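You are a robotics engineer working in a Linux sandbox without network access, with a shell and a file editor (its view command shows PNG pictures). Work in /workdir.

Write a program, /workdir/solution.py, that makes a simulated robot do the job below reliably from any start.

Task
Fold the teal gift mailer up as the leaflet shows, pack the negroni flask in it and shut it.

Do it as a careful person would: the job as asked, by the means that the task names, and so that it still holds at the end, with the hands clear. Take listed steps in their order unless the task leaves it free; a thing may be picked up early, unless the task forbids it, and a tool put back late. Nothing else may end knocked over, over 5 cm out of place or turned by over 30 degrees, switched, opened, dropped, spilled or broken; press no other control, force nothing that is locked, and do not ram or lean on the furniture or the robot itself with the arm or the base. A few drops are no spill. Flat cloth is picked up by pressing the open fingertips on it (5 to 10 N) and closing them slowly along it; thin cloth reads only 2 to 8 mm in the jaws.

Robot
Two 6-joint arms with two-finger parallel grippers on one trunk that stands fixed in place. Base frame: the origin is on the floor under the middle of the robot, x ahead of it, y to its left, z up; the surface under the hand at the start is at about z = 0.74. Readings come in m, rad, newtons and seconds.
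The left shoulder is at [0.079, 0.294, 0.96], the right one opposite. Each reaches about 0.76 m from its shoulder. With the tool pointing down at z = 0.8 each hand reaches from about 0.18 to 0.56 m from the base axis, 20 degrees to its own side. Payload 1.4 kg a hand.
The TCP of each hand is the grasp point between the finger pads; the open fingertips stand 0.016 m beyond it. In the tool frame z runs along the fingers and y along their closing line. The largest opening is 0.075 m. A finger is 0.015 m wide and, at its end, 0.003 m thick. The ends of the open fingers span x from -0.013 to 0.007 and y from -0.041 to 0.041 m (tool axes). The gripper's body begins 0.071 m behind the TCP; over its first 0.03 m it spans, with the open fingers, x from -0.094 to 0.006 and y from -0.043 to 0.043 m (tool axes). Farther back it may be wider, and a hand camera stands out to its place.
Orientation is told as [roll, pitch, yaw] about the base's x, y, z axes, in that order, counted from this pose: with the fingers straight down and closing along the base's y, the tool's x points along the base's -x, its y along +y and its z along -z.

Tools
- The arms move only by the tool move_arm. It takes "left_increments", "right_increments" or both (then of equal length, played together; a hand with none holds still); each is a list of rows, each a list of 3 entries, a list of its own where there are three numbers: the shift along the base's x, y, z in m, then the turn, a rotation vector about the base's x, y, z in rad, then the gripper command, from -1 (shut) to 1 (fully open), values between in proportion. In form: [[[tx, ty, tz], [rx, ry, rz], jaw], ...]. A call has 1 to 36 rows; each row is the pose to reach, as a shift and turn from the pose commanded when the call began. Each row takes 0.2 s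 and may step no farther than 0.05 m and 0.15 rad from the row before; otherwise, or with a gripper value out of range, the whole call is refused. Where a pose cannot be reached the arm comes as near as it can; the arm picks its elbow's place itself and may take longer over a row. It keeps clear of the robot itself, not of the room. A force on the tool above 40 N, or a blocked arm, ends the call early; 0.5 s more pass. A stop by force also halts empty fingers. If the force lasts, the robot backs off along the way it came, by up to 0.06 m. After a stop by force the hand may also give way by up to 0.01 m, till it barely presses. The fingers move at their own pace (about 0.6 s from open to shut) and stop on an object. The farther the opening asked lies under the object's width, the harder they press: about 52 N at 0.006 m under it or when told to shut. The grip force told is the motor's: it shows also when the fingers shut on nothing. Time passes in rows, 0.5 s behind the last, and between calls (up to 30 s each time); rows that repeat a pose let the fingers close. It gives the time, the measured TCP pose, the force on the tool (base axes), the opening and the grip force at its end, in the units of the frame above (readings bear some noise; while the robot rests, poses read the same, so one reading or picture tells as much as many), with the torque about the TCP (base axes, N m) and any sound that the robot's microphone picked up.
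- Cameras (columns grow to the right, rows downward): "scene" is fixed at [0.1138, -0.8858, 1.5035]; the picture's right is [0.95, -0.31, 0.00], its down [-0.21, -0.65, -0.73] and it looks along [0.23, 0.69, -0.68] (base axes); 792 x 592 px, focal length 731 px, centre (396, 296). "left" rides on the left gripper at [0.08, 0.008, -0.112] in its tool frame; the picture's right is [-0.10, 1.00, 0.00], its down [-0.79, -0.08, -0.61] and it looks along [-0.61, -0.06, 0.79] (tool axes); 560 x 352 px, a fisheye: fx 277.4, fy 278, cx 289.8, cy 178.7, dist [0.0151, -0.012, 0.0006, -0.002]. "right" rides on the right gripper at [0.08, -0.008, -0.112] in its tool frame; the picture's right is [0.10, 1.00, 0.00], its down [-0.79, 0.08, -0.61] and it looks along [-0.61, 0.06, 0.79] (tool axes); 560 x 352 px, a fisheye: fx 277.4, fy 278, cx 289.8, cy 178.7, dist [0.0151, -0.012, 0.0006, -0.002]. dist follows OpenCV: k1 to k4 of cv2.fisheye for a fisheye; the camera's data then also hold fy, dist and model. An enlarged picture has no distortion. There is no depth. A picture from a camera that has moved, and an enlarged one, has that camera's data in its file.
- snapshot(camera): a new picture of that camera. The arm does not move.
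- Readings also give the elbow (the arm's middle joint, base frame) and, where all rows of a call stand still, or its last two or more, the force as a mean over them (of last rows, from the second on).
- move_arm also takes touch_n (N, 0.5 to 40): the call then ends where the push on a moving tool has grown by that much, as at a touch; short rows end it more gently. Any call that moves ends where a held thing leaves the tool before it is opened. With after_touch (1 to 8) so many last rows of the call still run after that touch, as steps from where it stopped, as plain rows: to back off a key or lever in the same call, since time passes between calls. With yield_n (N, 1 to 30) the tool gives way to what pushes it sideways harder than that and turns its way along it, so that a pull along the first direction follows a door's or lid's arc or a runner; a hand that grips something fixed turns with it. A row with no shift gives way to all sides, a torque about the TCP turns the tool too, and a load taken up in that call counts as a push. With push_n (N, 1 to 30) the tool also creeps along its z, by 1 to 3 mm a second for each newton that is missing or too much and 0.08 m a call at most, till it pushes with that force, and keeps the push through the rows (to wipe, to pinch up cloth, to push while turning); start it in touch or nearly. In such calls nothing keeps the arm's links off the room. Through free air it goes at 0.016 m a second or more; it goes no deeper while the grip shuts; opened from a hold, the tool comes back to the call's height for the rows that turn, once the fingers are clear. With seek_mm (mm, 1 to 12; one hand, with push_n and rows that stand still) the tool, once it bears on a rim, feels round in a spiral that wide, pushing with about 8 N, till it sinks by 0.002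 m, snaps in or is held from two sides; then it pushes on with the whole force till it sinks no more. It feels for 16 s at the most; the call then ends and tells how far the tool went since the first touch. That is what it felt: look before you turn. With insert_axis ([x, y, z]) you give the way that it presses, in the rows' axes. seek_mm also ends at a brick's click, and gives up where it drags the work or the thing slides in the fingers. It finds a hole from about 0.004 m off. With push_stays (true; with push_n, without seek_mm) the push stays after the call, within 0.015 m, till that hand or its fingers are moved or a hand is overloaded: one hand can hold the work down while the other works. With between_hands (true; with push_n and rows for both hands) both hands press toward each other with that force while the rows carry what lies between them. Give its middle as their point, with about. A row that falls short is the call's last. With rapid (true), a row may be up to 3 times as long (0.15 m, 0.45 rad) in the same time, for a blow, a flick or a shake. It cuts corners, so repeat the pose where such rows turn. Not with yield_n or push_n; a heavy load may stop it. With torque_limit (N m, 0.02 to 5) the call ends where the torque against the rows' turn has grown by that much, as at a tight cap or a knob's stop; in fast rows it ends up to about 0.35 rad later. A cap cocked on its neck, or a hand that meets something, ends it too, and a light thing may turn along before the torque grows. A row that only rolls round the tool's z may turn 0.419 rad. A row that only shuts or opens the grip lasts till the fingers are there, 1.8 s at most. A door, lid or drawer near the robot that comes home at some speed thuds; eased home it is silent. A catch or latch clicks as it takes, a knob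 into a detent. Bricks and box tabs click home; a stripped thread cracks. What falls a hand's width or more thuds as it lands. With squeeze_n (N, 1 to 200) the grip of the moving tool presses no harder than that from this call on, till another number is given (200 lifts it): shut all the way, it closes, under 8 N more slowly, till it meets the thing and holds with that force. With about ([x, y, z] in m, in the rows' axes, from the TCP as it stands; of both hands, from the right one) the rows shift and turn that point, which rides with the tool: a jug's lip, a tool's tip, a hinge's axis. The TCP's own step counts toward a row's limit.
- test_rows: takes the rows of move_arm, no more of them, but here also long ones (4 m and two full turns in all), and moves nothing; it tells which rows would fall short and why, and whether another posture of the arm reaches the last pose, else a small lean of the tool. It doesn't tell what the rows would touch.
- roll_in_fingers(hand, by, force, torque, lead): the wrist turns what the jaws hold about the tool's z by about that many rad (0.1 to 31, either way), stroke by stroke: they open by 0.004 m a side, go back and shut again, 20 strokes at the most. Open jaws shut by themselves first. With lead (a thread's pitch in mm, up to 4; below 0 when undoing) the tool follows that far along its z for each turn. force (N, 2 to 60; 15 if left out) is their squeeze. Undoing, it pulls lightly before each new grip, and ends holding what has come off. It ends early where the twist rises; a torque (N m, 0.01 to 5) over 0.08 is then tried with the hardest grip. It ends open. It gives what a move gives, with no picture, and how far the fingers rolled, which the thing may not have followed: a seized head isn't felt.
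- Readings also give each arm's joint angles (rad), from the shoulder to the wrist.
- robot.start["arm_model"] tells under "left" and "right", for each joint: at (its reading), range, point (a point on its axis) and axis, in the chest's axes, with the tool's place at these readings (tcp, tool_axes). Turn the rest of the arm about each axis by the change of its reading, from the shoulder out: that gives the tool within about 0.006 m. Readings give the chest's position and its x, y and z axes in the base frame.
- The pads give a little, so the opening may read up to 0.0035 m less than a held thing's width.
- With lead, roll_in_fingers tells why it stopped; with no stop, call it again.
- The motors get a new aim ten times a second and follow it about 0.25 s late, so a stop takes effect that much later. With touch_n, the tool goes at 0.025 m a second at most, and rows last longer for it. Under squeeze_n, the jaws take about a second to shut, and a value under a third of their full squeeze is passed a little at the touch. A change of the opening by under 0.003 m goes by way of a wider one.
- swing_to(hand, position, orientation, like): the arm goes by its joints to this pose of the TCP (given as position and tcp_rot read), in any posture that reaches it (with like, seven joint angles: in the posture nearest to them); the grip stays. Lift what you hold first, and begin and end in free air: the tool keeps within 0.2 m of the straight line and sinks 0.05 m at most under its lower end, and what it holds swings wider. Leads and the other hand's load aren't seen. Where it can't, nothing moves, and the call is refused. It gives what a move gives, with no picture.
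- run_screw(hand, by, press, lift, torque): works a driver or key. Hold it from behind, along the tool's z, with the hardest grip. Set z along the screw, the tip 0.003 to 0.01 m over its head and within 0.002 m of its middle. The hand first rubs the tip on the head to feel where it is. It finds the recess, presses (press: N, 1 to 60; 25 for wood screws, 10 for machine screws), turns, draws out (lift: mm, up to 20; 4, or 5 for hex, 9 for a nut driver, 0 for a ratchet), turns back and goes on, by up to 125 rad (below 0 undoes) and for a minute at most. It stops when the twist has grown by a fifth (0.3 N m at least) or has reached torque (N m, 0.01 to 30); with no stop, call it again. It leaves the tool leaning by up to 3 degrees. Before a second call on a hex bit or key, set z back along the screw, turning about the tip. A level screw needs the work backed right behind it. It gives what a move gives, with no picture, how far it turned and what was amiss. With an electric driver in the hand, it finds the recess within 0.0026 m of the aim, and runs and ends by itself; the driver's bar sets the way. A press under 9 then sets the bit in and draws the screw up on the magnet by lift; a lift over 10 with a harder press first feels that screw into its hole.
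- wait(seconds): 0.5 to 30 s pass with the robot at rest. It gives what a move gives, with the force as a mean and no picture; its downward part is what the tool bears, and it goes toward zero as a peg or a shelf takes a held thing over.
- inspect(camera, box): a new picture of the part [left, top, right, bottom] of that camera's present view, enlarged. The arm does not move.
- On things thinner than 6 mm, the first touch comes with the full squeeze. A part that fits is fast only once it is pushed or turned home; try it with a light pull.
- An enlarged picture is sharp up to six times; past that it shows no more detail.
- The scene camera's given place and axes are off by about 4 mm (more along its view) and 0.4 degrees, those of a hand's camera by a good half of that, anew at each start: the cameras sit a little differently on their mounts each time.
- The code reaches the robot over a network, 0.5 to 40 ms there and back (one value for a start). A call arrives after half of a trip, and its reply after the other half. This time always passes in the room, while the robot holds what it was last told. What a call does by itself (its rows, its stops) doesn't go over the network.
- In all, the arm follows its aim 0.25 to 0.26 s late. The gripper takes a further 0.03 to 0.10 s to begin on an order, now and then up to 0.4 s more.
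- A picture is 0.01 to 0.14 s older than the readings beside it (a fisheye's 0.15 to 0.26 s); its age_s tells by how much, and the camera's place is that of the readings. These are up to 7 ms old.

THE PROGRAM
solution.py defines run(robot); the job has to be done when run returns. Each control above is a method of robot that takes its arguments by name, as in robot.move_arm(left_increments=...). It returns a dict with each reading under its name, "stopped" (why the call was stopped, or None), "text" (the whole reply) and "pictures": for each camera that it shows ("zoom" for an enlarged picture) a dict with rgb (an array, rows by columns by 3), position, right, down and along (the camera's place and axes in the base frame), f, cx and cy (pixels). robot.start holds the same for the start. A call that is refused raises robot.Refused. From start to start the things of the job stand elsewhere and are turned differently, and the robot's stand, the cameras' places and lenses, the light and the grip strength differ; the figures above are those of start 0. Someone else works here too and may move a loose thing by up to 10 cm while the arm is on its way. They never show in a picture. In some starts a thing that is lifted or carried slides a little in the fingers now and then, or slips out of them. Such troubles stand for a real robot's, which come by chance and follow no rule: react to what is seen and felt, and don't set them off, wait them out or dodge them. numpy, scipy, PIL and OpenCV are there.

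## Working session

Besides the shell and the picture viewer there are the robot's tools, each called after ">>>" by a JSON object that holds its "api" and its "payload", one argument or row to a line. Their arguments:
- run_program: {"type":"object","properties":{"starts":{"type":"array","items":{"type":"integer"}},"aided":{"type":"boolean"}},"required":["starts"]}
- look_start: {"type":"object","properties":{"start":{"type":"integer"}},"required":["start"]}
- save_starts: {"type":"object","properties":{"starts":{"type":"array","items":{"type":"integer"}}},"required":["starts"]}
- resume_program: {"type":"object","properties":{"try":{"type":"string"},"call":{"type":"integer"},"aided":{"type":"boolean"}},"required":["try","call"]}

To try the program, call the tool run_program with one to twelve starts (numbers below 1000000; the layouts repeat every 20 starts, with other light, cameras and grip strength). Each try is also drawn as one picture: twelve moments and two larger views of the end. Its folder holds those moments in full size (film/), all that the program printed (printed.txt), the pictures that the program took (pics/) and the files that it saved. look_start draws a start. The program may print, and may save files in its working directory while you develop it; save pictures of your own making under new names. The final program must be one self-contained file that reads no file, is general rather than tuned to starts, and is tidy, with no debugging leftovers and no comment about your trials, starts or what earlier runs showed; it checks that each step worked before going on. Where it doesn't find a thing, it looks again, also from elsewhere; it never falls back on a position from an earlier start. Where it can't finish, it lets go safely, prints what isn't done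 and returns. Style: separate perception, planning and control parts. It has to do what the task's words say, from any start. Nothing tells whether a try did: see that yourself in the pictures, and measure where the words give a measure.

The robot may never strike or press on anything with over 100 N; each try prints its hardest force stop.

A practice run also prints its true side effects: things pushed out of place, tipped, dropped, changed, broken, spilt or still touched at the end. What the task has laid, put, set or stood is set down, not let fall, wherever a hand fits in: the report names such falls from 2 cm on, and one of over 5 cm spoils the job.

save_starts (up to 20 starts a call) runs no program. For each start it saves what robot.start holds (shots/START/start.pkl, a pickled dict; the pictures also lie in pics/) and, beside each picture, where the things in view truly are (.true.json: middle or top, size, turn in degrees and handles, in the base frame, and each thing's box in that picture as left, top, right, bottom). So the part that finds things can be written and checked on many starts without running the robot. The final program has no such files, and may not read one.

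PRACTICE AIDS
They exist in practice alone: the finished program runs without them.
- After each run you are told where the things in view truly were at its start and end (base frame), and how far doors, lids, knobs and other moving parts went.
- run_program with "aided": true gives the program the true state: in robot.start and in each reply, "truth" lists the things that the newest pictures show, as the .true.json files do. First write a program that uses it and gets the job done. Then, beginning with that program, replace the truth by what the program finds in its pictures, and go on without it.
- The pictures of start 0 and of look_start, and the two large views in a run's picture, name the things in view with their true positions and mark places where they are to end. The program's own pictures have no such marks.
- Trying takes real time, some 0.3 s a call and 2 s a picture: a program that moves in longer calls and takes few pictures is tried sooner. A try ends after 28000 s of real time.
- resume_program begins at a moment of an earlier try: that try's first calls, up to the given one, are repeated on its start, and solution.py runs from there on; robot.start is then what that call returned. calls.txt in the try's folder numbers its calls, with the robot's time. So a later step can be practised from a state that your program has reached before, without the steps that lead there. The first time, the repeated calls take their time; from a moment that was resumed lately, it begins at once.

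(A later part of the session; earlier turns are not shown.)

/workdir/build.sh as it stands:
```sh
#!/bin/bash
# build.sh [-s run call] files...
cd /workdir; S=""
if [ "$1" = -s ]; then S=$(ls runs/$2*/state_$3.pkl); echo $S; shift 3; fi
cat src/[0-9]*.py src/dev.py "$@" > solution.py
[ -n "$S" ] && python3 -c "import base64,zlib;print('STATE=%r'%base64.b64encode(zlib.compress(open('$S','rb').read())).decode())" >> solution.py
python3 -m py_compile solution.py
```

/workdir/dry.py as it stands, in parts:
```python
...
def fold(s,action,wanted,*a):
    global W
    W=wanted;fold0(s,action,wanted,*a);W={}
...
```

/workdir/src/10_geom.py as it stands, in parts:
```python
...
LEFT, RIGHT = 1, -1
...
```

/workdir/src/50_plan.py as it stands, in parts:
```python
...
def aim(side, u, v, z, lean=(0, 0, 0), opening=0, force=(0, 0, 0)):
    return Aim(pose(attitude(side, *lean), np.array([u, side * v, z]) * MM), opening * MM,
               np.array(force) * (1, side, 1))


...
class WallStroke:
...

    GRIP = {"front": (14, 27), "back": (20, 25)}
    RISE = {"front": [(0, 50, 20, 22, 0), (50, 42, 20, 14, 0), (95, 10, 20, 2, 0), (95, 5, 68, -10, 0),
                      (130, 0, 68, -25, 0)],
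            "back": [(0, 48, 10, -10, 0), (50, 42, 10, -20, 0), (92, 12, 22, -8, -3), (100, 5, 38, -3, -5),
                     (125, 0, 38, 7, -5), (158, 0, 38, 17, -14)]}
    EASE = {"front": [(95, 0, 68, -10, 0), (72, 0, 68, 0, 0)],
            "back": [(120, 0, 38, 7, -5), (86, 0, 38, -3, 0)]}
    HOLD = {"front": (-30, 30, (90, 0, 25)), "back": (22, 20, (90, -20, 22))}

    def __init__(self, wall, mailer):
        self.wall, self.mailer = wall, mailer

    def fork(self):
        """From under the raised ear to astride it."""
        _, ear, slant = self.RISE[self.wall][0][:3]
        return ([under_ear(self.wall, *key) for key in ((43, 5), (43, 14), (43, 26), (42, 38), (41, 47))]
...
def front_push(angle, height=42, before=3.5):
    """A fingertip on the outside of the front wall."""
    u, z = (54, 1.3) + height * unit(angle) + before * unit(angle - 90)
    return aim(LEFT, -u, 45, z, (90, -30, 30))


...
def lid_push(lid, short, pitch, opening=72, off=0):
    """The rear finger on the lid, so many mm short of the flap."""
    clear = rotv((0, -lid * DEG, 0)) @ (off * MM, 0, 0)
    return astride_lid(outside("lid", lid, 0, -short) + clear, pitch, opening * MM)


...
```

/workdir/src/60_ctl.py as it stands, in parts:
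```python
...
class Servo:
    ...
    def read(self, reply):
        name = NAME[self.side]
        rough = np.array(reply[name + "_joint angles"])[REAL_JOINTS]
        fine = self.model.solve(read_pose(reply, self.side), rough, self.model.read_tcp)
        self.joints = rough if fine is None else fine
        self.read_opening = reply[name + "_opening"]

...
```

```bash
cd /workdir && sed -n 330,545p src/70_job.py; cat src/dev.py src/z.py dry.py
```

```text
        def action():
            stroke, at = WallStroke(wall, self.mailer), pry_ear(wall)
            self.travel({LEFT: [at(0, 10, 45)], RIGHT: hold_down(RIGHT, *stroke.HOLD[wall], 9)})
            if self.mailer.folds[ear] < 9:
                table = self.pry(LEFT, at, 38)
                self.robot.wait(seconds=1.5)
                self.go({LEFT: [at(38, 6, table + 2), at(34, 16, table)]}, 0.06)
            self.go({LEFT: [under_ear(wall, 64, 14), under_ear(wall, 58, 4)]}, 0.06)
            self.go({LEFT: stroke.fork()}, 0.04)
            self.go({LEFT: [stroke.clamp()] * 2})
            self.check_pinch(LEFT)
            self.lift(RIGHT, 75)
            self.swing({RIGHT: aside(RIGHT)})
            self.go({LEFT: stroke.rise()}, 0.05, 0.5)
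            self.let_set()
            self.go({LEFT: stroke.ease()}, 0.05, 0.5)
            self.mailer = Mailer(WALL_PLACE, self.mailer.folds)
            self.travel({LEFT: [aim(LEFT, TOWARD[wall] * 30 - 20, 205, 110, (0, -5, 25), 26)]})

        self.fold(action, {wall: 65 if wall == "front" else 78}, {wall: 50 if wall == "front" else 66}, [wall, ear])

    def crease_front(self):
        """Bend the front wall far over, so that it stays upright."""
        def action():
            if not self.lies_at(WALL_PLACE):
                self.carry(WALL_PLACE, 72)
            self.travel({LEFT: [aim(LEFT, -80, 120, 95, (90, -28, 30))],
                         RIGHT: hold_down(RIGHT, 35, 30, (90, 8, 22), 8)})
            self.travel({LEFT: [aim(LEFT, -92, 45, 65, (90, -28, 30)), front_push(52, 44, 4)]})
            self.push({LEFT: [front_push(angle) for angle in (78, 100, 120, 140, 156, 156)]}, 8)
            self.let_set()
            self.go({LEFT: [front_push(angle, 42, 5) for angle in (135, 115, 95, 75)]
                     + [aim(LEFT, -75, 110, 95, (90, -25, 30))]})
            self.lift(RIGHT)

        self.fold(action, {"front": 88}, {"front": 82}, ["front"] + [("front ear", s) for s in SIDES])

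    def fold_ears(self, side):
        ears = {wall: (wall + " ear", side) for wall in ("back", "front")}

        def action():
            self.carry(EAR_PLACE[side], 78)
            self.go({-side: hold_down(-side, 5, 44, (90, -5, 29), 3)}, 0.1)
            for wall, ear in ears.items():
                if self.mailer.folds[ear] < 58:
                    come, around, leave = ear_ways(side, wall)
                    self.travel({side: come})
                    self.push({side: around})
                    self.let_set()
                    self.travel({side: leave})
            self.lift(-side)

        self.fold(action, dict.fromkeys(ears.values(), 73), dict.fromkeys(ears.values(), 58))

    def roll_side(self, side):
        """Raise a side wall and roll it over the ears. Until one is done, the back wall needs a prop."""
        outer, top, inner = (("outer", side), ("top", side), ("inner", side))
        loose = self.mailer.folds["outer", -side] < 80

        def action():
            self.carry(ROLL_PLACE[side], 90)
            self.travel({side: [aim(side, -25, 200, 90, (0, -16, 15), 30)],
                         -side: hold_down(-side, -15, 40, (0, -23, 6), 6)})
            if self.mailer.folds[outer] < 30:
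                self.raise_side(side)
            else:
                self.travel({side: [roll_push(side, 25, 25, 45, 35), roll_push(side, 40, 25, 38, 35)]})
            if loose:
                self.lift(-side)
                self.go({-side: [back_prop(-side, 77, *key) for key in ((40, 45), (40,), (0,), (0,))]}, 0.1)
                self.check_pinch(-side)
                self.go({-side: [back_prop(-side, 79, 0).pressing(8)]})
            self.push({side: [roll_push(side, *key) for key in (
                (55, 35, 37, 32), (70, 45, 36, 25, 18), (86, 50, 36, 15, 36))]})
            if loose:
                self.go({-side: [back_prop(-side, angle, 0).pressing(8) for angle in (86, 94)]})
            self.push({side: [roll_push(side, 90, *key) for key in (
                (80, 37, 6, 54), (105, 39, 0, 58), (130, 40, 0, 50), (148, 40, 0, 38))]}, 12)
            self.lock_side(side)
            if loose:
                self.go({-side: [back_prop(-side, 95, 40), back_prop(-side, 95, 40, 60)]}, 0.1)
            else:
                self.lift(-side)
            self.seat_side(side)

        self.fold(action, {outer: 90, top: 86, inner: 93}, {outer: 80, top: 70, inner: 70})

    def raise_side(self, side):
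        top, inner, at = ("top", side), ("inner", side), pry_side(side)
        for _ in range(3):
            if self.mailer.folds[top] + self.mailer.folds[inner] > 14:
                break
            self.travel({side: [at(0, 10, 40)]})
            table = self.pry(side, at, 40)
            self.go({side: [at(bend, -4, table, newtons) for bend, newtons in ((52, 8), (64, 6), (74, 4))]}, 0.04)
            self.robot.wait(seconds=2)
            self.go({side: [at(60, -4, 0), at(45, -2, 0), at(35, 20, 0)]})
            self.survey([self.mailer.folded({top: 15, inner: 15})], [top], [side])
        else:
            raise Failed("the side wall stays flat")
        self.travel({side: [aim(side, -18, 230, 50, (0, -20, 40))]})
        self.go({side: [roll_push(side, 0, 8, 66, 45)]})
        self.push({side: [roll_push(side, *key) for key in (
            (0, 11, 38, 45), (8, 24, 37, 45), (25, 36, 37, 42), (50, 42, 37, 35), (70, 48, 37, 28),
            (86, 50, 37, 20))]})
        self.let_set()
        self.go({side: [roll_push(side, 65, 35, 37, 30), roll_push(side, 40, 25, 38, 35)]})

    def lock_side(self, side):
        """Pinch inner and outer wall together, and wipe down them until the tabs click."""
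        self.push({side: [roll_pinch(side, 20, 32), roll_pinch(side, 10, 38)]}, 6)
        self.motion.clicks = 0
        for openings in ((26, 14, 0, 0), (14, 0, 0), (14, 0, 0)):
            self.go({side: [roll_pinch(side, 10, opening) for opening in openings]}, 0.03)
            if self.servos[side].read_opening < 0.0105:
                break
        self.go({side: [roll_pinch(side, 10, 0)] * 5}, squeeze_n=8)
        for z, newtons in ((8, 8), (6, 14), (4, 16)):
            self.go({side: [roll_pinch(side, z, 0).pressing(newtons)]}, 0.02)
        self.go({side: [roll_pinch(side, 4, 0).pressing(10)] * 5}, squeeze_n=4)
        self.go({side: [aim(side, u, 89.8, z, (0, -22, 0), opening)
                        for u, z, opening in ((-18, 6, 16), (-18, 9, 60), (-35, 90, 60))]}, squeeze_n=200)

    def seat_side(self, side):
        if self.motion.clicks:
            above, near, on = (aim(side, -18, 88, z, (0, -22, 5)) for z in (85, 60, 57))
            self.go({side: [above, near] + [on.pressing(10)] * 8 + [above]})

    # ---- the lid ----

    def fold_wing(self, side):
        """Pinch a wing and bend it so far that it stays square to the lid."""
        def action():
            if not self.lies_at(LID_PLACE):
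                self.carry(LID_PLACE, 90)
            start = np.clip(self.mailer.folds["wing", side], 0, 85)
            self.travel({side: [aim(side, -25, 150, 170, (90, -8, 35), 60), wing_pinch(side, start, 60, 20, 20)],
                         -side: [aim(-side, -55, 135, 80, (15, -12, 35)), wing_stop(-side, 112, 40)]})
            self.go({side: [wing_pinch(side, start, opening) for opening in (60, 0, 0)],
                     -side: [wing_stop(-side)]}, 0.1)
            self.check_pinch(side)
            angles = np.linspace(start, 150, 11)[1:]
            self.go(wing_turn(side, self.mailer, zip(angles, np.linspace(0, 1.3, 10).clip(0, 1))))
            self.let_set()
            self.go(wing_turn(side, self.mailer, ((140, 0.5), (130, 0), (108, 0), (90, 0))))
            self.go({side: [wing_pinch(side, 90, 30), wing_pinch(side, 90, 30, 0, 50)],
                     -side: [wing_stop(-side), aim(-side, -55, 135, 80, (15, -12, 35))]})
            self.travel({side: [aim(side, -55, 130, 175, (0, -22, 10), 30)]})

        self.fold(action, {("wing", side): 87}, {("wing", side): 81})

    def fold_flap(self):
        def action():
            if not self.lies_at(LID_PLACE):
                self.carry(LID_PLACE, 90)
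            start = np.clip(self.mailer.folds["flap"], 0, 60)
            self.travel({LEFT: [aim(LEFT, -30, 120, 215, (60, -12, 25), 60), flap_pinch(start, start - 1, 60, off=40)],
                         RIGHT: [aside(RIGHT)]})
            self.go({LEFT: [flap_pinch(start, start - 3, *key) for key in ((60,), (0,), (0, 10))]}, 0.1)
            self.check_pinch(LEFT)
            self.go({LEFT: [flap_pinch(angle, angle - 3, 0, 11) for angle in np.linspace(start, 70, 5)[1:]]})
            for angle, opening in ((85, 12), (105, 16), (128, 20)):
                self.go({LEFT: [flap_pinch(angle, 64, opening, 8, before=4)]})
            self.let_set()
            self.go({LEFT: [flap_pinch(100, 66, 24, before=8, lid=0), flap_pinch(70, 66, 34, lid=0),
                            flap_pinch(70, 58, 34, off=40, lid=0)]})
            self.travel({LEFT: [aim(LEFT, -55, 110, 200, (60, -25, 25), 34)]})

        self.fold(action, {"flap": 58}, {"flap": 46})

    def shut_lid(self):
        """Lower the lid, squeeze the flap in behind the front wall and press the lid home."""
        def action():
            if not self.lies_at(LID_PLACE) and self.mailer.folds["lid"] < 10:
                self.carry(LID_PLACE, 90)
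            start, flap = min(self.mailer.folds["lid"] - 6, 40), self.mailer.folds["flap"]
            wall = [aim(RIGHT, -5, v, z, (0, 0, 33)) for v, z in ((135, 100), (100, 80), (91, 66), (90, 58))]
            self.travel({LEFT: [aim(LEFT, -40, 100, 230, (70, -15, 30), 72), lid_push(start, -45, 0, off=14),
                                lid_push(start, 16, -5, off=10)], RIGHT: wall[:3]})
            self.go({RIGHT: [wall[3], wall[3].pressing(20)]})
            self.push({LEFT: [lid_push(*key) for key in ((5, 17, -8), (20, 17, -12), (35, 19, -16), (47, 24, -18))
                              if key[0] > start]}, 6)
            self.go({LEFT: [lid_corner(47, flap)]})
            self.push({LEFT: [lid_corner(*key) for key in (
                (47, 75), (47, 95), (47, 110), (48, 116), (50, 116), (53, 116), (58, 116), (63, 114), (69, 110))]}, 6)
            self.go({LEFT: [lid_push(71, 26, 38, 42).pressing(1), lid_push(74, 24, 28, 56).pressing(2),
                            lid_push(80, 22, 12).pressing(3)]}, 0.04)
            self.push({LEFT: [lid_push(87, 22, 10), lid_push(90, 22, 10).pressing(10)]}, 6)
            self.let_set()
            self.go({LEFT: [lid_push(90, 22, 10, off=10), lid_push(90, 22, 10, off=90)]})
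            self.lift(RIGHT, 60)

        self.fold(action, {"back": 91, "lid": 91, "flap": 88}, {"lid": 85, "flap": 80})


def run(robot):
    job = Job(robot)
    steps = job.steps()
    for index, (_, step, arguments) in enumerate(steps):
        try:
            step(*arguments)
        except (Failed, robot.Refused) as trouble:
            print(f"Stopped: {trouble}. Not done: {'; '.join(name for name, _, _ in steps[index:])}.")
            try:
                job.retreat()
            except (Failed, robot.Refused):
                print("The hands could not be drawn back.")
            return
    print("The mailer is folded, packed and shut.")


import faulthandler,sys,traceback
np.set_printoptions(precision=1,suppress=True,linewidth=220)
SHORT={'front wall':'front','back wall':'back','lid':'lid','tuck flap':'flap'}
for _s in SIDES:
    for a,b in(('front ear','front ear'),('back ear','back ear'),('lid wing','wing'),('outer wall','outer'),('wall top','top'),('inner wall','inner')): SHORT[NAME[_s]+' '+a]=(b,_s)
def nm(k): return k if isinstance(k,str) else ('L' if k[1]>0 else 'R')+k[0].replace('front ','f').replace('back ','b')
def ff(d): return ' '.join(f'{nm(k)}={v:.1f}' if abs(v)<10 else f'{nm(k)}={v:.0f}' for k,v in d.items())
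class Dev:
    def __init__(s,robot,limit=1500):
        s.r=robot;s.start=robot.start;s.Refused=robot.Refused;s.t0=time.time();s.limit=limit;s.n=0;s.folds={};s.things={};s.log=[];s.f=open('dev.txt','w');s.t=0;s.fresh={}
        s.note(robot.start);s.arm()
    def arm(s): faulthandler.dump_traceback_later(400,exit=True,file=s.f)
    def p(s,*a): print(*a,file=s.f,flush=True)
    def note(s,o):
        s.fresh={}
        for t in o.get('truth') or []:
            s.things[t['name']]=t
            if t['name'][17:] in SHORT: s.fresh[SHORT[t['name'][17:]]]=t['now']
        s.folds.update(s.fresh);s.t=o.get('time',s.t)
    def place(s):
        m=s.things['teal gift mailer'];return np.r_[m['centre'][:2],(m['yaw']+90)*DEG]
    def __getattr__(s,name):
        def call(**k):
            if time.time()-s.t0>s.limit: raise SystemExit('dev time limit')
            s.arm();o=getattr(s.r,name)(**k);s.n+=1;s.note(o)
            t=[x for x in o['text'].split('\n') if x and not x.startswith(('left_','right_','chest','time','stops so','taken')) and 'allow a turn' not in x and 'its own' not in x]
            if t: s.p('  !!',s.n,name,t)
            return o
        return call
class _P(pickle.Pickler):
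    def persistent_id(s,o): return o.__name__ if isinstance(o,type) and globals().get(o.__name__) is o else ('DEV' if isinstance(o,Dev) else None)
def save_state(D,obj):
    _P(open(f'state_{D.n}.pkl','wb')).dump((obj,D.n,D.folds,D.things));D.p('== checkpoint',D.n)
def load_state(D,path):
    class U(pickle.Unpickler):
        def persistent_load(s,n): return D if n=='DEV' else globals()[n]
    import io,base64,zlib
    obj,D.n,D.folds,D.things=U(io.BytesIO(zlib.decompress(base64.b64decode(path))) if len(path)>300 else open(path,'rb')).load();return obj
STATE=None
STATE=None;STOP=99;TRUE=False;SAVE=True
import gzip
def dump(name,obj):
    if SAVE: pickle.dump(obj,open(name,'wb'))
def pack_s(s): return (dict({k:v for k,v in s.view.picture.items() if k!='rgb'}),cv2.imencode('.png',np.uint8(s.view.rgb))[1].tobytes(),s.view.side,inv(s.to_camera),[(v.tip(),v.read_opening) for v in J.servos.values()])
def pl(p): return '(%.0f,%.0f,%.1f)'%(p[0]/MM,p[1]/MM,p[2]/DEG)
def where(): return '>'.join(f.name for f in traceback.extract_stack() if f.filename==where.__code__.co_filename and f.name not in('run','where','play','_play','path','follow','fold','action','go','_find','_fail','__init__'))
def hooks():
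    play0,find0,solve0,flask0=Motion.play,MailerFit.find,Calibration.solve,find_flask
    def _play(s,rows,**k):
        try: play0(s,rows,**k)
        finally:
            B=J.mailer.frame;x=''
            for d in rows:
                v=s.servos[d];m=lambda p:','.join('%.0f'%a for a in p)
                x+=f" {NAME[d][0]}[{m((inv(B)@v.tip())[:3,3]/MM*[1,d,1])}] e[{m(B[:3,:3].T@v.miss()/MM*[1,d,1])}] F[{m(s.reply[NAME[d]+'_wrist_force'])}] o{v.read_opening/MM:.1f}"
            ch={k:v for k,v in D.fresh.items() if abs(v-D.shown.get(k,0))>1.9};D.shown.update(ch)
            t=D.things.get('teal gift mailer')
            D.p(D.n,where().split('>',1)[-1],x,*(['|',ff(ch),pl(D.place()),'tilt%d'%t['tilt']*(t['tilt']>1)] if t else []))
    def _find(s,guesses,doubtful):
        t=time.time();m,a=find0(s,guesses,doubtful);tr=(D.place(),dict(D.folds)) if 'teal gift mailer' in D.things else None
        dump(f'fit_{D.n:03d}.pkl',([pack_s(x) for x in s.sights],[(g.place,g.folds) for g in guesses],list(doubtful),tr))
        D.p('##',D.n,'fit',pl(m.place),ff({k:v for k,v in m.folds.items() if abs(v)>3}),'a=%.2f %.0fs'%(a,time.time()-t))
        if tr:
            D.p('##   true',pl(m.place-tr[0]),ff({k:v for k,v in tr[1].items() if abs(v-m.folds[k])>3}))
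            if TRUE:
                if max(map(abs,tr[1].values()))<3: J.G=m.frame@inv(on_table(tr[0]))
                F=J.G@on_table(tr[0]);p=np.r_[F[:2,3],np.arctan2(F[1,0],F[0,0])]
                return Mailer(m.place if (np.abs(m.place-p)<(.0025,.0025,.025)).all() else p,tr[1]),1
        return m,a
    def _solve(s):
        n=solve0(s);D.p('## cal',n,np.round(s.scores).astype(int),pl(s.places[-1]));return n
    def _flask(sight,*a):
        f=flask0(sight,*a);dump(f'flask_{D.n:03d}_{sight.view.side}.pkl',(pack_s(sight),a))
        D.p('## flask',sight.view.side,None if f is None else pl([*f[:2,3],np.arctan2(f[1,0],f[0,0])]));return f
    def _fail(s,*a): Exception.__init__(s,*a);D.p('## FAIL',D.n,where(),*a)
    Motion.play,MailerFit.find,Calibration.solve,Failed.__init__=_play,_find,_solve,_fail;globals()['find_flask']=_flask
def run(robot):
    global D,J
    D=Dev(robot,5000);D.shown={};k=0
    if STATE: J,k=load_state(D,STATE)
    else: J=Job(D)
    hooks();steps=J.steps()
    for i in range(k,min(STOP,len(steps))):
        D.p('#### step',i,steps[i][0],'t=%.0f real=%.0f'%(D.t,time.time()-D.t0))
        try: steps[i][1](*steps[i][2])
        except Exception as e:
            D.p('#### STOPPED',i,steps[i][0],e if isinstance(e,Failed) else traceback.format_exc());D.snapshot(camera='scene');return
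        save_state(D,(J,i+1))
    D.p('#### DONE t=%.0f real=%.0f'%(D.t,time.time()-D.t0))
import solution as S, os, sys, json, glob
from solution import *
import tool as TL
k=int(sys.argv[1]);first,last=(int(sys.argv[2]),int(sys.argv[3])) if len(sys.argv)>2 else (0,99)
st=pickle.load(open(f'shots/{k}/start.pkl','rb'));T={}
for f in glob.glob(f'shots/{k}/pics/*.true.json'):
    j=json.load(open(f));T.update({t['name']:t for t in (j if isinstance(j,list) else j['things'])})
m=T['teal gift mailer'];m=np.r_[m['centre'][:2],(m['yaw']+90)*DEG];f=T['negroni flask'];F=[on_table((*f['centre'][:2],(f['yaw']+90)*DEG))@shift(-.014,0,0)]
LEAF={'leaf':TL.leaflet(k)} if last<4 else TL.LEAF
def play(self,rows,**kw):
    count=max(len(a) for a in rows.values());worst={};stack=[f for f in traceback.extract_stack() if 'solution' in f.filename];names=[f.name for f in stack]
    free=set(names)&{'swing','travel','lift'};cs=J.mailer.folded(W if 'survey' in names and 'carry' not in names and 'raise_side' not in names else {}).solids();R.n+=1;R.t+=count*.2+.5
    for i in range(count):
        for s,a in rows.items():
            a=a[min(i,len(a)-1)];v=self.servos[s]
            if np.abs(a.joints-v.joints).max()>.4: worst['jump',s]=-np.abs(a.joints-v.joints).max()
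            v.joints=v.wanted=v.sent=a.joints;v.opening=v.read_opening=a.opening;v.force=a.force
            r=min(v.model.room(a.joints),161*DEG-a.joints[2])
            if r<0.05: worst['room',s,int(a.joints[2]>158*DEG)]=min(worst.get(('room',s,int(a.joints[2]>158*DEG)),1),r/10)
        H={s:TL.arm_solids(v.model,v.joints,v.opening) for s,v in self.servos.items()}
        c=clearances(H[1],H[-1],0.018)
        for s in rows:
            c.update(clearances(H[s],TL.PLATE,0.01))
            if s<0: c.update(clearances(H[s],LEAF,0.012))
            if free: c.update({((s,k[0]),k[1]):d for k,d in clearances(H[s],cs,0.004).items() if k[1]!='floor'})
            for k,(so,at) in H[s].items():
                z=apply(at,so.corners)[:,2].min()-TABLE_Z
                if z<(-0.008 if k[-1]==0 else 0.005): c[k,'table']=z
        for k,d in c.items(): worst[k]=min(worst.get(k,1),d)
    if worst: print(' ',R.n,[f.line[:60] for f in stack if f.name not in('play','path','swing','go','follow','push','travel','lift')][-1],str([(k,round(float(d)*1000)) for k,d in sorted(worst.items(),key=lambda x:x[1])[:2]]).replace("'",''))
class R:
    start=st;Refused=KeyError;n=0;t=0
    def __getattr__(s,n): return lambda **k:dict(st,text='')
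Motion.play=play;Job.look=lambda s,*a:[None];Job.sight=lambda s,v:type('x',(),dict(view=0));Job.sight_blank=Job.check_pinch=lambda *a:None;Job.holds_flask=Job.flask_inside=lambda *a:True
Job.look=lambda s,*a:[s.sight(0)];Calibration.solve=lambda s:20;Servo.learn=lambda s:0
S.find_blank=lambda s:m if step<1 else J.mailer.place
S.find_flask=lambda s,*a:a[0] if a else (on_table((*FLASK_SPOT,0)) if step>1 or np.linalg.norm(J.servos[1].tip()[:2,3]-FLASK_SPOT)<.08 else F[0])
MailerFit.find=lambda s,g,d:(g[0] if len(g)<2 or d==['front'] else g[1],1);W={};fold0=Job.fold
def fold(s,action,wanted,*a):
    global W
    W=wanted;fold0(s,action,wanted,*a);W={}
def retreat(s): raise SystemExit(traceback.format_exc()[-700:])
Job.fold=fold;Job.retreat=retreat;lock=Job.lock_side
def lk(s,side): lock(s,side);s.motion.clicks=1
Job.lock_side=lk
J=Job(R())
for step,(name,fn,a) in enumerate(J.steps()):
    if step>last: break
    if last>3: print(step,name,R.n,round(R.t))
    fn(*a)
print('dry done',k,R.n,round(R.t))
```

```bash
cd /workdir && python3 - <<'E'
import re
p=open('src/50_plan.py').read()
p=p.replace("return aim(LEFT, -u, 45, z, (90, -30, 30))","return aim(LEFT, -u, 45, z, (90, np.interp(angle, (60, 110), (-22, -30)), 30))")
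p=p.replace('"back": (22, 20, (90, -20, 22))','"back": (24, 20, (90, -17, 22))')
open('src/50_plan.py','w').write(p)
j=open('src/70_job.py').read()
j=j.replace("aim(LEFT, -80, 120, 95, (90, -28, 30))","aim(LEFT, -70, 120, 95, (90, -15, 30))").replace("aim(LEFT, -92, 45, 65, (90, -28, 30))","aim(LEFT, -92, 45, 65, (90, -20, 30))").replace("aim(LEFT, -75, 110, 95, (90, -25, 30))","aim(LEFT, -75, 110, 95, (90, -15, 30))")
j=j.replace("lid_push(start, -45, 0, off=14)","lid_push(start, -45, 0, 75, 11)").replace("lid_push(start, 16, -5, off=10)","lid_push(start, 16, -5, 75, 9)")
open('src/70_job.py','w').write(j)
E
./build.sh && timeout 500 python3 dry.py 0
```

```text
0 find the blank 0 0
1 move the flask aside 2 4
2 pull the blank into reach 10 18
3 measure the arms 17 30
  22 self.swing({LEFT: left, RIGHT: right}) [(((finger, -1, 2), (leaf, 5)), 10)]
4 raise the front wall 24 49
5 crease the front wall 38 87
6 raise the back wall 49 105
7 fold the left ears in 63 143
  75 self.push({side: around}) [((rail, (finger, 1, 2)), 10), ((rail, (finger, -1, 2)), 10)]
  76 self.push({side: around}) [((rail, (finger, 1, 2)), 9), ((rail, (finger, -1, 2)), 10)]
  78 self.travel({side: come}) [((room, 1, 1), 2)]
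  83 self.push({side: around}) [(((finger, -1, 2), (finger, 1, 2)), 14), (((finger, 1, 2), (finger, 1, 2)), 15)]
  84 self.push({side: around}) [(((finger, -1, 2), (finger, 1, 2)), 8), (((finger, 1, 2), (finger, 1, 2)), 9)]
  85 self.push({side: around}) [(((finger, 1, 2), (finger, 1, 2)), 8), (((finger, 1, 2), (finger, -1, 2)), 9)]
8 fold the right ears in 88 183
  94 self.travel({side: come}) [((motor, (leaf, 14)), 11)]
  100 self.push({side: around}) [(((finger, 1, 2), rail), 10), (((finger, -1, 2), rail), 10)]
  101 self.push({side: around}) [(((finger, -1, 2), rail), 9), (((finger, 1, 2), rail), 10)]
  108 self.push({side: around}) [(((finger, -1, 2), (finger, 1, 2)), 14), (((finger, -1, 2), (finger, -1, 2)), 15)]
  109 self.push({side: around}) [(((finger, -1, 2), (finger, 1, 2)), 8), (((finger, -1, 2), (finger, -1, 2)), 9)]
  110 self.push({side: around}) [(((finger, -1, 2), (finger, -1, 2)), 8), (((finger, 1, 2), (finger, -1, 2)), 9)]
9 roll the left wall over 113 225
10 roll the right wall over 157 290
  187 self.push({side: [roll_pinch(side, 20, 32), roll_pinch(side, [(((wrist, 0), (wrist, 0)), 16)]
11 pack the flask 197 349
12 fold the lid's right wing 213 381
  215 self.go({side: [wing_pinch(side, start, opening) for opening [((camera, (leaf, 14)), 11)]
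  216 self.go(wing_turn(side, self.mailer, zip(angles, np.linspace [((rail, camera), 17)]
13 fold the lid's left wing 220 398
  223 self.go(wing_turn(side, self.mailer, zip(angles, np.linspace [((camera, rail), 17)]
14 fold the tuck flap 227 414
15 shut the lid 236 431
  237 self.travel({LEFT: [aim(LEFT, -40, 100, 230, (70, -15, 30),  [(((1, (finger, 1, 0)), flap), -1), (((1, (finger, 1, 1)), flap), -1)]
  257 self.lift(RIGHT, 60) [(((-1, (finger, -1, 0)), (outer, -1)), 0), (((-1, (finger, -1, 0)), (top, -1)), 0)]
dry done 0 258 459
```

```bash
cd /workdir && for k in $(seq 0 19); do timeout 100 python3 dry.py $k 0 3 2>&1 | tail -6 | cut -c1-200; done
```

```text
dry done 0 24 49
  12 self.swing({s: drag_touch(s, yaw, 50) for s in SIDES}) [((camera, plate), 10)]
  13 self.go({s: [drag_touch(s, yaw, 12), drag_touch(s, yaw, -2)] [((camera, plate), 6)]
  14 self.motion.path({s: [touch[s].moved(frame) for frame in fra [((camera, plate), 9)]
dry done 1 24 51
dry done 2 24 51
dry done 3 24 51
    self.motion.path({LEFT: [Aim(shift(0, 0, 0.035) @ take, FULL_OPENING)]}, 0.12)
    ~~~~~~~~~~~~~~~~^^^^^^^^^^^^^^^^^^^^^^^^^^^^^^^^^^^^^^^^^^^^^^^^^^^^^^^^^^^^^^
  File "/workdir/solution.py", line 1231, in path
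    raise Failed(f"the {NAME[s]} hand cannot reach its work")
solution.Failed: the left hand cannot reach its work

  12 self.swing({s: drag_touch(s, yaw, 50) for s in SIDES}) [((camera, plate), -3)]
  13 self.go({s: [drag_touch(s, yaw, 12), drag_touch(s, yaw, -2)] [((camera, plate), -8)]
  14 self.motion.path({s: [touch[s].moved(frame) for frame in fra [((camera, plate), -7)]
  22 self.swing({LEFT: left, RIGHT: right}) [(((finger, -1, 2), leaf), 10)]
dry done 5 24 51
  12 self.swing({s: drag_touch(s, yaw, 50) for s in SIDES}) [((rail, leaf), 4)]
  13 self.go({s: [drag_touch(s, yaw, 12), drag_touch(s, yaw, -2)] [((rail, leaf), -2), (((wrist, 0), leaf), 11)]
  14 self.motion.path({s: [touch[s].moved(frame) for frame in fra [((rail, leaf), 11)]
dry done 6 24 51
  12 self.swing({s: drag_touch(s, yaw, 50) for s in SIDES}) [((camera, plate), 9)]
  13 self.go({s: [drag_touch(s, yaw, 12), drag_touch(s, yaw, -2)] [((camera, plate), 6)]
dry done 7 24 51
  12 self.swing({s: drag_touch(s, yaw, 50) for s in SIDES}) [((camera, plate), -3)]
  13 self.go({s: [drag_touch(s, yaw, 12), drag_touch(s, yaw, -2)] [((camera, plate), -18)]
  14 self.motion.path({s: [touch[s].moved(frame) for frame in fra [((camera, plate), -15)]
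dry done 8 24 52
dry done 9 24 53
dry done 10 24 51
dry done 11 24 52
dry done 12 24 53
dry done 13 24 52
dry done 14 24 51
dry done 15 24 51
dry done 16 24 51
dry done 17 24 53
    take, end = self.take_flask(lambda flask: plan_parking(self.arms[LEFT], flask))
                                              ~~~~~~~~~~~~^^^^^^^^^^^^^^^^^^^^^^^^
  File "/workdir/solution.py", line 1072, in plan_parking
    raise Failed("the flask is out of reach")
solution.Failed: the flask is out of reach

  10 self.motion.path({LEFT: [Aim(shift(0, 0, z) @ end, FULL_OPEN [((camera, plate), 10)]
dry done 19 24 55
```

```bash
cd /workdir && sed -i 's/lid_push(start, -45, 0, 75, 11)/lid_push(start, -60, 0, 75, 14)/; s/lid_push(start, 16, -5, 75, 9)/lid_push(start, 16, -5, 75, 10)/' src/70_job.py && ./build.sh && timeout 500 python3 dry.py 0 | tail -4; echo "TRUE=True" > src/true.py; ./build.sh src/z.py src/true.py
```

```text
15 shut the lid 236 431
  237 self.travel({LEFT: [aim(LEFT, -40, 100, 230, (70, -15, 30),  [(((1, (finger, 1, 0)), flap), -1), (((1, (finger, 1, 1)), flap), -1)]
  257 self.lift(RIGHT, 60) [(((-1, (finger, -1, 0)), (outer, -1)), 0), (((-1, (finger, -1, 0)), (top, -1)), 0)]
dry done 0 258 459
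```

```bash
cd /workdir && python3 - <<'E'
j=open('src/70_job.py').read()
j=j.replace("""        self.fold(action, {outer: 90, top: 86, inner: 93}, {outer: 80, top: 70, inner: 70})""","""        square = dict.fromkeys(("front", "back", ("front ear", side), ("back ear", side), outer), 89)
        self.fold(action, {**square, top: 86, inner: 93}, {outer: 80, top: 70, inner: 70},
                  ["back", "front", outer, top, inner])""")
open('src/70_job.py','w').write(j)
E
./build.sh && timeout 500 python3 dry.py 0 | tail -12; ./build.sh src/z.py src/true.py
```

```text
  187 self.push({side: [roll_pinch(side, 20, 32), roll_pinch(side, [(((wrist, 0), (wrist, 0)), 16)]
  195 self.lift(-side) [(((1, (finger, 1, 2)), lid), 3), (((1, (finger, 1, 2)), flap), 3)]
11 pack the flask 197 349
12 fold the lid's right wing 213 381
  215 self.go({side: [wing_pinch(side, start, opening) for opening [((camera, (leaf, 14)), 11)]
  216 self.go(wing_turn(side, self.mailer, zip(angles, np.linspace [((rail, camera), 17)]
13 fold the lid's left wing 220 398
  223 self.go(wing_turn(side, self.mailer, zip(angles, np.linspace [((camera, rail), 17)]
14 fold the tuck flap 227 414
15 shut the lid 236 431
  257 self.lift(RIGHT, 60) [(((-1, (finger, -1, 0)), (top, -1)), 0), (((-1, (finger, -1, 0)), (outer, -1)), 0)]
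dry done 0 258 459
```

>>> {"api": "run_program", "payload": {
  "starts": [0,2,3,10],
  "aided": true
}}

```text
start 0: the program ran to its end; ended at 758 s after 430 calls; force stops 2, the hardest at 44 N; side effects: none; picture: runs/075_start0/film.png
truly, at the start (base frame, m): teal gift mailer middle [0.29, -0.026, 0.741], turned -94.0 degrees; negroni flask middle [0.45, 0.341, 0.753], turned 97.0 degrees; teal gift mailer inside top [0.294, -0.026, 0.743], turned -94.0 degrees; teal gift mailer left inner wall middle [0.303, 0.156, 0.741], turned to 0.0 degrees (shut 90.0, open 0.0); teal gift mailer left wall top middle [0.301, 0.126, 0.741], turned to 0.0 degrees (shut 90.0, open 0.0); teal gift mailer left outer wall middle [0.299, 0.095, 0.741], turned to -0.0 degrees (shut 90.0, open 0.0); teal gift mailer left back ear middle [0.378, 0.082, 0.741], turned to 0.0 degrees (shut 90.0, open 0.0); teal gift mailer right outer wall middle [0.282, -0.146, 0.741], turned to -0.0 degrees (shut 90.0, open 0.0); teal gift mailer right front ear middle [0.203, -0.133, 0.741], turned to -0.0 degrees (shut 90.0, open 0.0); teal gift mailer front wall middle [0.209, -0.02, 0.741], turned to 0.0 degrees (shut 90.0, open 0.0); teal gift mailer left front ear middle [0.218, 0.093, 0.741], turned to -0.0 degrees (shut 90.0, open 0.0); teal gift mailer right wall top middle [0.28, -0.177, 0.741], turned to 0.0 degrees (shut 90.0, open 0.0); teal gift mailer left lid wing middle [0.459, 0.065, 0.741], turned to 0.0 degrees (shut 90.0, open 0.0); teal gift mailer right back ear middle [0.363, -0.144, 0.741], turned to 0.0 degrees (shut 90.0, open 0.0); teal gift mailer back wall middle [0.372, -0.031, 0.741], turned to -0.0 degrees (shut 90.0, open 0.0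); teal gift mailer right inner wall middle [0.278, -0.207, 0.741], turned to 0.0 degrees (shut 90.0, open 0.0)
truly, at the end (base frame, m): teal gift mailer middle [0.308, 0.199, 0.741], turned -6.0 degrees; negroni flask middle [0.306, 0.195, 0.756], turned 85.0 degrees; teal gift mailer inside top [0.308, 0.203, 0.743], turned -6.0 degrees; teal gift mailer tuck flap middle [0.307, 0.195, 0.892], turned to 66.9 degrees (shut 90.0, open 0.0); teal gift mailer lid middle [0.312, 0.239, 0.844], turned to 30.1 degrees (shut 90.0, open 0.0); teal gift mailer left lid wing middle [0.227, 0.229, 0.837], turned to 85.0 degrees (shut 90.0, open 0.0); teal gift mailer left wall top middle [0.218, 0.208, 0.797], turned to 79.1 degrees (shut 90.0, open 0.0); teal gift mailer right lid wing middle [0.393, 0.213, 0.837], turned to 87.1 degrees (shut 90.0, open 0.0); teal gift mailer back wall middle [0.313, 0.256, 0.769], turned to 83.0 degrees (shut 90.0, open 0.0); teal gift mailer left inner wall middle [0.222, 0.208, 0.771], turned to 100.0 degrees (shut 90.0, open 0.0); teal gift mailer left back ear middle [0.221, 0.242, 0.77], turned to 89.4 degrees (shut 90.0, open 0.0); teal gift mailer left outer wall middle [0.215, 0.208, 0.769], turned to 89.6 degrees (shut 90.0, open 0.0); teal gift mailer front wall middle [0.303, 0.146, 0.769], turned to 90.7 degrees (shut 90.0, open 0.0); teal gift mailer right wall top middle [0.398, 0.19, 0.797], turned to 80.8 degrees (shut 90.0, open 0.0); teal gift mailer right inner wall middle [0.394, 0.191, 0.77], turned to 98.4 degrees (shut 90.0, open 0.0); teal gift mailer right outer wall middle [0.401, 0.19, 0.769], turned to 89.5 degrees (shut 90.0, open 0.0)
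truly, parts that move: teal gift mailer left inner wall turns from 90 (shut) to 0 (open) degrees: 0 at the start, -1.5 to 111.1 on the way, 100 at the end; teal gift mailer left wall top turns from 90 (shut) to 0 (open) degrees: 0 at the start, -1.6 to 86.6 on the way, 79.1 at the end; teal gift mailer left outer wall turns from 90 (shut) to 0 (open) degrees: -0 at the start, -1.8 to 90.4 on the way, 89.6 at the end; teal gift mailer left back ear turns from 90 (shut) to 0 (open) degrees: 0 at the start, -2.9 to 133.9 on the way, 89.4 at the end; teal gift mailer right outer wall turns from 90 (shut) to 0 (open) degrees: -0 at the start, -0 to 90.4 on the way, 89.5 at the end; teal gift mailer right front ear turns from 90 (shut) to 0 (open) degrees: -0 at the start, -17 to 139.5 on the way, 89.5 at the end; teal gift mailer front wall turns from 90 (shut) to 0 (open) degrees: 0 at the start, 0 to 142.4 on the way, 90.7 at the end; teal gift mailer left front ear turns from 90 (shut) to 0 (open) degrees: -0 at the start, -19.1 to 143.3 on the way, 89.5 at the end

start 2: the program ran to its end; ended at 79 s after 57 calls; force stops 5, the hardest at 41 N; side effects: none; picture: runs/075_start2/film.png
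truly, at the start (base frame, m): teal gift mailer middle [0.309, -0.126, 0.741], turned -106.0 degrees; negroni flask middle [0.425, 0.216, 0.753], turned -114.0 degrees; teal gift mailer inside top [0.313, -0.127, 0.743], turned -106.0 degrees; teal gift mailer right back ear middle [0.356, -0.257, 0.741], turned to 0.0 degrees (shut 90.0, open 0.0); teal gift mailer left inner wall middle [0.358, 0.049, 0.741], turned to 0.0 degrees (shut 90.0, open 0.0); teal gift mailer right lid wing middle [0.438, -0.268, 0.741], turned to 0.0 degrees (shut 90.0, open 0.0); teal gift mailer left wall top middle [0.35, 0.02, 0.741], turned to 0.0 degrees (shut 90.0, open 0.0); teal gift mailer back wall middle [0.388, -0.148, 0.741], turned to -0.0 degrees (shut 90.0, open 0.0); teal gift mailer left front ear middle [0.262, 0.005, 0.741], turned to -0.0 degrees (shut 90.0, open 0.0); teal gift mailer left outer wall middle [0.341, -0.01, 0.741], turned to -0.0 degrees (shut 90.0, open 0.0); teal gift mailer right outer wall middle [0.276, -0.243, 0.741], turned to -0.0 degrees (shut 90.0, open 0.0); teal gift mailer lid middle [0.464, -0.17, 0.741], turned to -0.0 degrees (shut 90.0, open 0.0); teal gift mailer right wall top middle [0.268, -0.273, 0.741], turned to 0.0 degrees (shut 90.0, open 0.0); teal gift mailer right inner wall middle [0.26, -0.302, 0.741], turned to 0.0 degrees (shut 90.0, open 0.0); teal gift mailer left back ear middle [0.417, -0.038, 0.741], turned to 0.0 degrees (shut 90.0, open 0.0); teal gift mailer tuck flap middle [0.538, -0.19, 0.741], turned to -0.0 degrees (shut 90.0, open 0.0)
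truly, at the end (base frame, m): teal gift mailer middle [0.303, -0.098, 0.742], turned -105.0 degrees; negroni flask middle [0.404, 0.434, 0.753], turned -90.0 degrees; teal gift mailer inside top [0.307, -0.099, 0.743], turned -105.0 degrees; teal gift mailer left outer wall middle [0.335, 0.019, 0.742], turned to 0.2 degrees (shut 90.0, open 0.0); teal gift mailer right outer wall middle [0.272, -0.215, 0.742], turned to 0.1 degrees (shut 90.0, open 0.0); teal gift mailer left wall top middle [0.342, 0.049, 0.742], turned to -0.0 degrees (shut 90.0, open 0.0); teal gift mailer right back ear middle [0.352, -0.228, 0.742], turned to 0.3 degrees (shut 90.0, open 0.0); teal gift mailer right wall top middle [0.264, -0.245, 0.742], turned to -0.0 degrees (shut 90.0, open 0.0); teal gift mailer left back ear middle [0.41, -0.009, 0.742], turned to 0.1 degrees (shut 90.0, open 0.0); teal gift mailer left front ear middle [0.255, 0.032, 0.742], turned to 0.0 degrees (shut 90.0, open 0.0); teal gift mailer left inner wall middle [0.35, 0.078, 0.742], turned to -0.0 degrees (shut 90.0, open 0.0); teal gift mailer back wall middle [0.382, -0.119, 0.742], turned to 0.0 degrees (shut 90.0, open 0.0); teal gift mailer right inner wall middle [0.257, -0.274, 0.742], turned to -0.0 degrees (shut 90.0, open 0.0); teal gift mailer right front ear middle [0.197, -0.187, 0.742], turned to 0.3 degrees (shut 90.0, open 0.0); teal gift mailer front wall middle [0.225, -0.077, 0.742], turned to 0.4 degrees (shut 90.0, open 0.0); teal gift mailer right lid wing middle [0.434, -0.238, 0.742], turned to 0.1 degrees (shut 90.0, open 0.0)
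truly, parts that move: teal gift mailer right back ear turns from 90 (shut) to 0 (open) degrees: 0 at the start, 0 to 0.3 on the way, 0.3 at the end; teal gift mailer left inner wall turns from 90 (shut) to 0 (open) degrees: 0 at the start, 0 to 0 on the way, -0 at the end; teal gift mailer right lid wing turns from 90 (shut) to 0 (open) degrees: 0 at the start, 0 to 0.1 on the way, 0.1 at the end; teal gift mailer left wall top turns from 90 (shut) to 0 (open) degrees: 0 at the start, 0 to 0 on the way, -0 at the end; teal gift mailer back wall turns from 90 (shut) to 0 (open) degrees: -0 at the start, -0 to 0.1 on the way, 0 at the end; teal gift mailer left front ear turns from 90 (shut) to 0 (open) degrees: -0 at the start, -0 to -0 on the way, 0 at the end; teal gift mailer left outer wall turns from 90 (shut) to 0 (open) degrees: -0 at the start, -0 to 0.5 on the way, 0.2 at the end; teal gift mailer right outer wall turns from 90 (shut) to 0 (open) degrees: -0 at the start, -0 to 0.2 on the way, 0.1 at the end

start 3: the program ran to its end; ended at 76 s after 57 calls; force stops 0; side effects: none; picture: runs/075_start3/film.png
truly, at the start (base frame, m): teal gift mailer middle [0.431, -0.011, 0.741], turned -53.0 degrees; negroni flask middle [0.429, 0.241, 0.753], turned -36.0 degrees; teal gift mailer inside top [0.434, -0.008, 0.743], turned -53.0 degrees; teal gift mailer front wall middle [0.366, -0.06, 0.741], turned to 0.0 degrees (shut 90.0, open 0.0); teal gift mailer left front ear middle [0.299, 0.032, 0.741], turned to -0.0 degrees (shut 90.0, open 0.0); teal gift mailer right front ear middle [0.435, -0.15, 0.741], turned to -0.0 degrees (shut 90.0, open 0.0); teal gift mailer left inner wall middle [0.322, 0.135, 0.741],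 turned to 0.0 degrees (shut 90.0, open 0.0); teal gift mailer left outer wall middle [0.359, 0.086, 0.741], turned to -0.0 degrees (shut 90.0, open 0.0); teal gift mailer left wall top middle [0.34, 0.11, 0.741], turned to 0.0 degrees (shut 90.0, open 0.0); teal gift mailer right outer wall middle [0.504, -0.108, 0.741], turned to -0.0 degrees (shut 90.0, open 0.0); teal gift mailer right wall top middle [0.523, -0.132, 0.741], turned to 0.0 degrees (shut 90.0, open 0.0); teal gift mailer back wall middle [0.497, 0.038, 0.741], turned to -0.0 degrees (shut 90.0, open 0.0); teal gift mailer left back ear middle [0.427, 0.128, 0.741], turned to 0.0 degrees (shut 90.0, open 0.0); teal gift mailer right inner wall middle [0.541, -0.156, 0.741], turned to 0.0 degrees (shut 90.0, open 0.0); teal gift mailer right back ear middle [0.564, -0.053, 0.741], turned to 0.0 degrees (shut 90.0, open 0.0); teal gift mailer left lid wing middle [0.5, 0.168, 0.741], turned to 0.0 degrees (shut 90.0, open 0.0)
truly, at the end (base frame, m): teal gift mailer middle [0.401, 0.036, 0.742], turned -78.0 degrees; negroni flask middle [0.405, 0.424, 0.753], turned -90.0 degrees; teal gift mailer inside top [0.405, 0.037, 0.743], turned -78.0 degrees; teal gift mailer right outer wall middle [0.426, -0.082, 0.742], turned to 0.0 degrees (shut 90.0, open 0.0); teal gift mailer left outer wall middle [0.377, 0.155, 0.742], turned to 0.1 degrees (shut 90.0, open 0.0); teal gift mailer left back ear middle [0.457, 0.164, 0.742], turned to 0.1 degrees (shut 90.0, open 0.0); teal gift mailer right wall top middle [0.432, -0.112, 0.742], turned to 0.0 degrees (shut 90.0, open 0.0); teal gift mailer left wall top middle [0.37, 0.185, 0.742], turned to -0.1 degrees (shut 90.0, open 0.0); teal gift mailer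 right back ear middle [0.503, -0.059, 0.742], turned to 0.1 degrees (shut 90.0, open 0.0); teal gift mailer right front ear middle [0.346, -0.091, 0.742], turned to 0.1 degrees (shut 90.0, open 0.0); teal gift mailer back wall middle [0.481, 0.053, 0.742], turned to 0.0 degrees (shut 90.0, open 0.0); teal gift mailer left inner wall middle [0.364, 0.214, 0.742], turned to -0.0 degrees (shut 90.0, open 0.0); teal gift mailer right inner wall middle [0.439, -0.142, 0.742], turned to -0.0 degrees (shut 90.0, open 0.0); teal gift mailer left front ear middle [0.3, 0.131, 0.742], turned to 0.0 degrees (shut 90.0, open 0.0); teal gift mailer front wall middle [0.322, 0.02, 0.742], turned to 0.3 degrees (shut 90.0, open 0.0); teal gift mailer left lid wing middle [0.539, 0.169, 0.742], turned to 0.3 degrees (shut 90.0, open 0.0)
truly, parts that move: teal gift mailer front wall turns from 90 (shut) to 0 (open) degrees: 0 at the start, 0 to 0.3 on the way, 0.3 at the end; teal gift mailer left front ear turns from 90 (shut) to 0 (open) degrees: -0 at the start, -0 to -0 on the way, 0 at the end; teal gift mailer right front ear turns from 90 (shut) to 0 (open) degrees: -0 at the start, -0 to 0.1 on the way, 0.1 at the end; teal gift mailer left inner wall turns from 90 (shut) to 0 (open) degrees: 0 at the start, 0 to 0 on the way, -0 at the end; teal gift mailer left outer wall turns from 90 (shut) to 0 (open) degrees: -0 at the start, -0 to 0.1 on the way, 0.1 at the end; teal gift mailer left wall top turns from 90 (shut) to 0 (open) degrees: 0 at the start, -0.1 to 0 on the way, -0.1 at the end; teal gift mailer right outer wall turns from 90 (shut) to 0 (open) degrees: -0 at the start, -0 to 0.1 on the way, 0 at the end; teal gift mailer right wall top turns from 90 (shut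) to 0 (open) degrees: 0 at the start, 0 to 0 on the way, 0 at the end

start 10: the program ran to its end; ended at 735 s after 425 calls; force stops 1, the hardest at 40 N; side effects: none; picture: runs/075_start10/film.png
truly, at the start (base frame, m): teal gift mailer middle [0.29, -0.128, 0.741], turned -106.0 degrees; negroni flask middle [0.362, 0.191, 0.753], turned -131.0 degrees; teal gift mailer inside top [0.294, -0.129, 0.743], turned -106.0 degrees; teal gift mailer left front ear middle [0.244, 0.003, 0.741], turned to -0.0 degrees (shut 90.0, open 0.0); teal gift mailer left inner wall middle [0.339, 0.048, 0.741], turned to 0.0 degrees (shut 90.0, open 0.0); teal gift mailer left wall top middle [0.331, 0.018, 0.741], turned to 0.0 degrees (shut 90.0, open 0.0); teal gift mailer left outer wall middle [0.323, -0.011, 0.741], turned to -0.0 degrees (shut 90.0, open 0.0); teal gift mailer right back ear middle [0.337, -0.259, 0.741], turned to 0.0 degrees (shut 90.0, open 0.0); teal gift mailer left back ear middle [0.398, -0.04, 0.741], turned to 0.0 degrees (shut 90.0, open 0.0); teal gift mailer right outer wall middle [0.257, -0.244, 0.741], turned to -0.0 degrees (shut 90.0, open 0.0); teal gift mailer right wall top middle [0.249, -0.274, 0.741], turned to 0.0 degrees (shut 90.0, open 0.0); teal gift mailer front wall middle [0.212, -0.106, 0.741], turned to 0.0 degrees (shut 90.0, open 0.0); teal gift mailer right inner wall middle [0.241, -0.303, 0.741], turned to 0.0 degrees (shut 90.0, open 0.0); teal gift mailer back wall middle [0.369, -0.15, 0.741], turned to -0.0 degrees (shut 90.0, open 0.0); teal gift mailer right lid wing middle [0.419, -0.27, 0.741], turned to 0.0 degrees (shut 90.0, open 0.0); teal gift mailer right front ear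 middle [0.182, -0.215, 0.741], turned to -0.0 degrees (shut 90.0, open 0.0)
truly, at the end (base frame, m): teal gift mailer middle [0.375, 0.044, 0.741], turned -90.0 degrees; negroni flask middle [0.414, 0.435, 0.753], turned -90.0 degrees; teal gift mailer inside top [0.379, 0.044, 0.743], turned -90.0 degrees; teal gift mailer left inner wall middle [0.375, 0.186, 0.785], turned to 64.9 degrees (shut 90.0, open 0.0); teal gift mailer left front ear middle [0.342, 0.14, 0.769], turned to 75.2 degrees (shut 90.0, open 0.0); teal gift mailer right front ear middle [0.342, -0.049, 0.769], turned to 81.6 degrees (shut 90.0, open 0.0); teal gift mailer left wall top middle [0.375, 0.193, 0.757], turned to 30.7 degrees (shut 90.0, open 0.0); teal gift mailer left outer wall middle [0.375, 0.164, 0.748], turned to 14.0 degrees (shut 90.0, open 0.0); teal gift mailer right wall top middle [0.375, -0.108, 0.742], turned to 0.5 degrees (shut 90.0, open 0.0); teal gift mailer right lid wing middle [0.453, -0.058, 0.847], turned to 0.5 degrees (shut 90.0, open 0.0); teal gift mailer right outer wall middle [0.375, -0.077, 0.742], turned to 0.4 degrees (shut 90.0, open 0.0); teal gift mailer left lid wing middle [0.454, 0.146, 0.847], turned to 0.8 degrees (shut 90.0, open 0.0); teal gift mailer right back ear middle [0.412, -0.051, 0.772], turned to 77.7 degrees (shut 90.0, open 0.0); teal gift mailer right inner wall middle [0.375, -0.138, 0.743], turned to 0.6 degrees (shut 90.0, open 0.0); teal gift mailer left back ear middle [0.412, 0.138, 0.772], turned to 78.8 degrees (shut 90.0, open 0.0); teal gift mailer front wall middle [0.319, 0.044, 0.769], turned to 85.9 degrees (shut 90.0, open 0.0)
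truly, parts that move: teal gift mailer left front ear turns from 90 (shut) to 0 (open) degrees: -0 at the start, -25.6 to 138 on the way, 75.2 at the end; teal gift mailer left inner wall turns from 90 (shut) to 0 (open) degrees: 0 at the start, -1.5 to 124.1 on the way, 64.9 at the end; teal gift mailer left wall top turns from 90 (shut) to 0 (open) degrees: 0 at the start, -1.6 to 70.2 on the way, 30.7 at the end; teal gift mailer left outer wall turns from 90 (shut) to 0 (open) degrees: -0 at the start, -1.8 to 90.4 on the way, 14 at the end; teal gift mailer right back ear turns from 90 (shut) to 0 (open) degrees: 0 at the start, -0.5 to 134.7 on the way, 77.7 at the end; teal gift mailer left back ear turns from 90 (shut) to 0 (open) degrees: 0 at the start, -2.9 to 137 on the way, 78.8 at the end; teal gift mailer right outer wall turns from 90 (shut) to 0 (open) degrees: -0 at the start, -0 to 2.7 on the way, 0.4 at the end; teal gift mailer right wall top turns from 90 (shut) to 0 (open) degrees: 0 at the start, 0 to 1.6 on the way, 0.5 at the end
```

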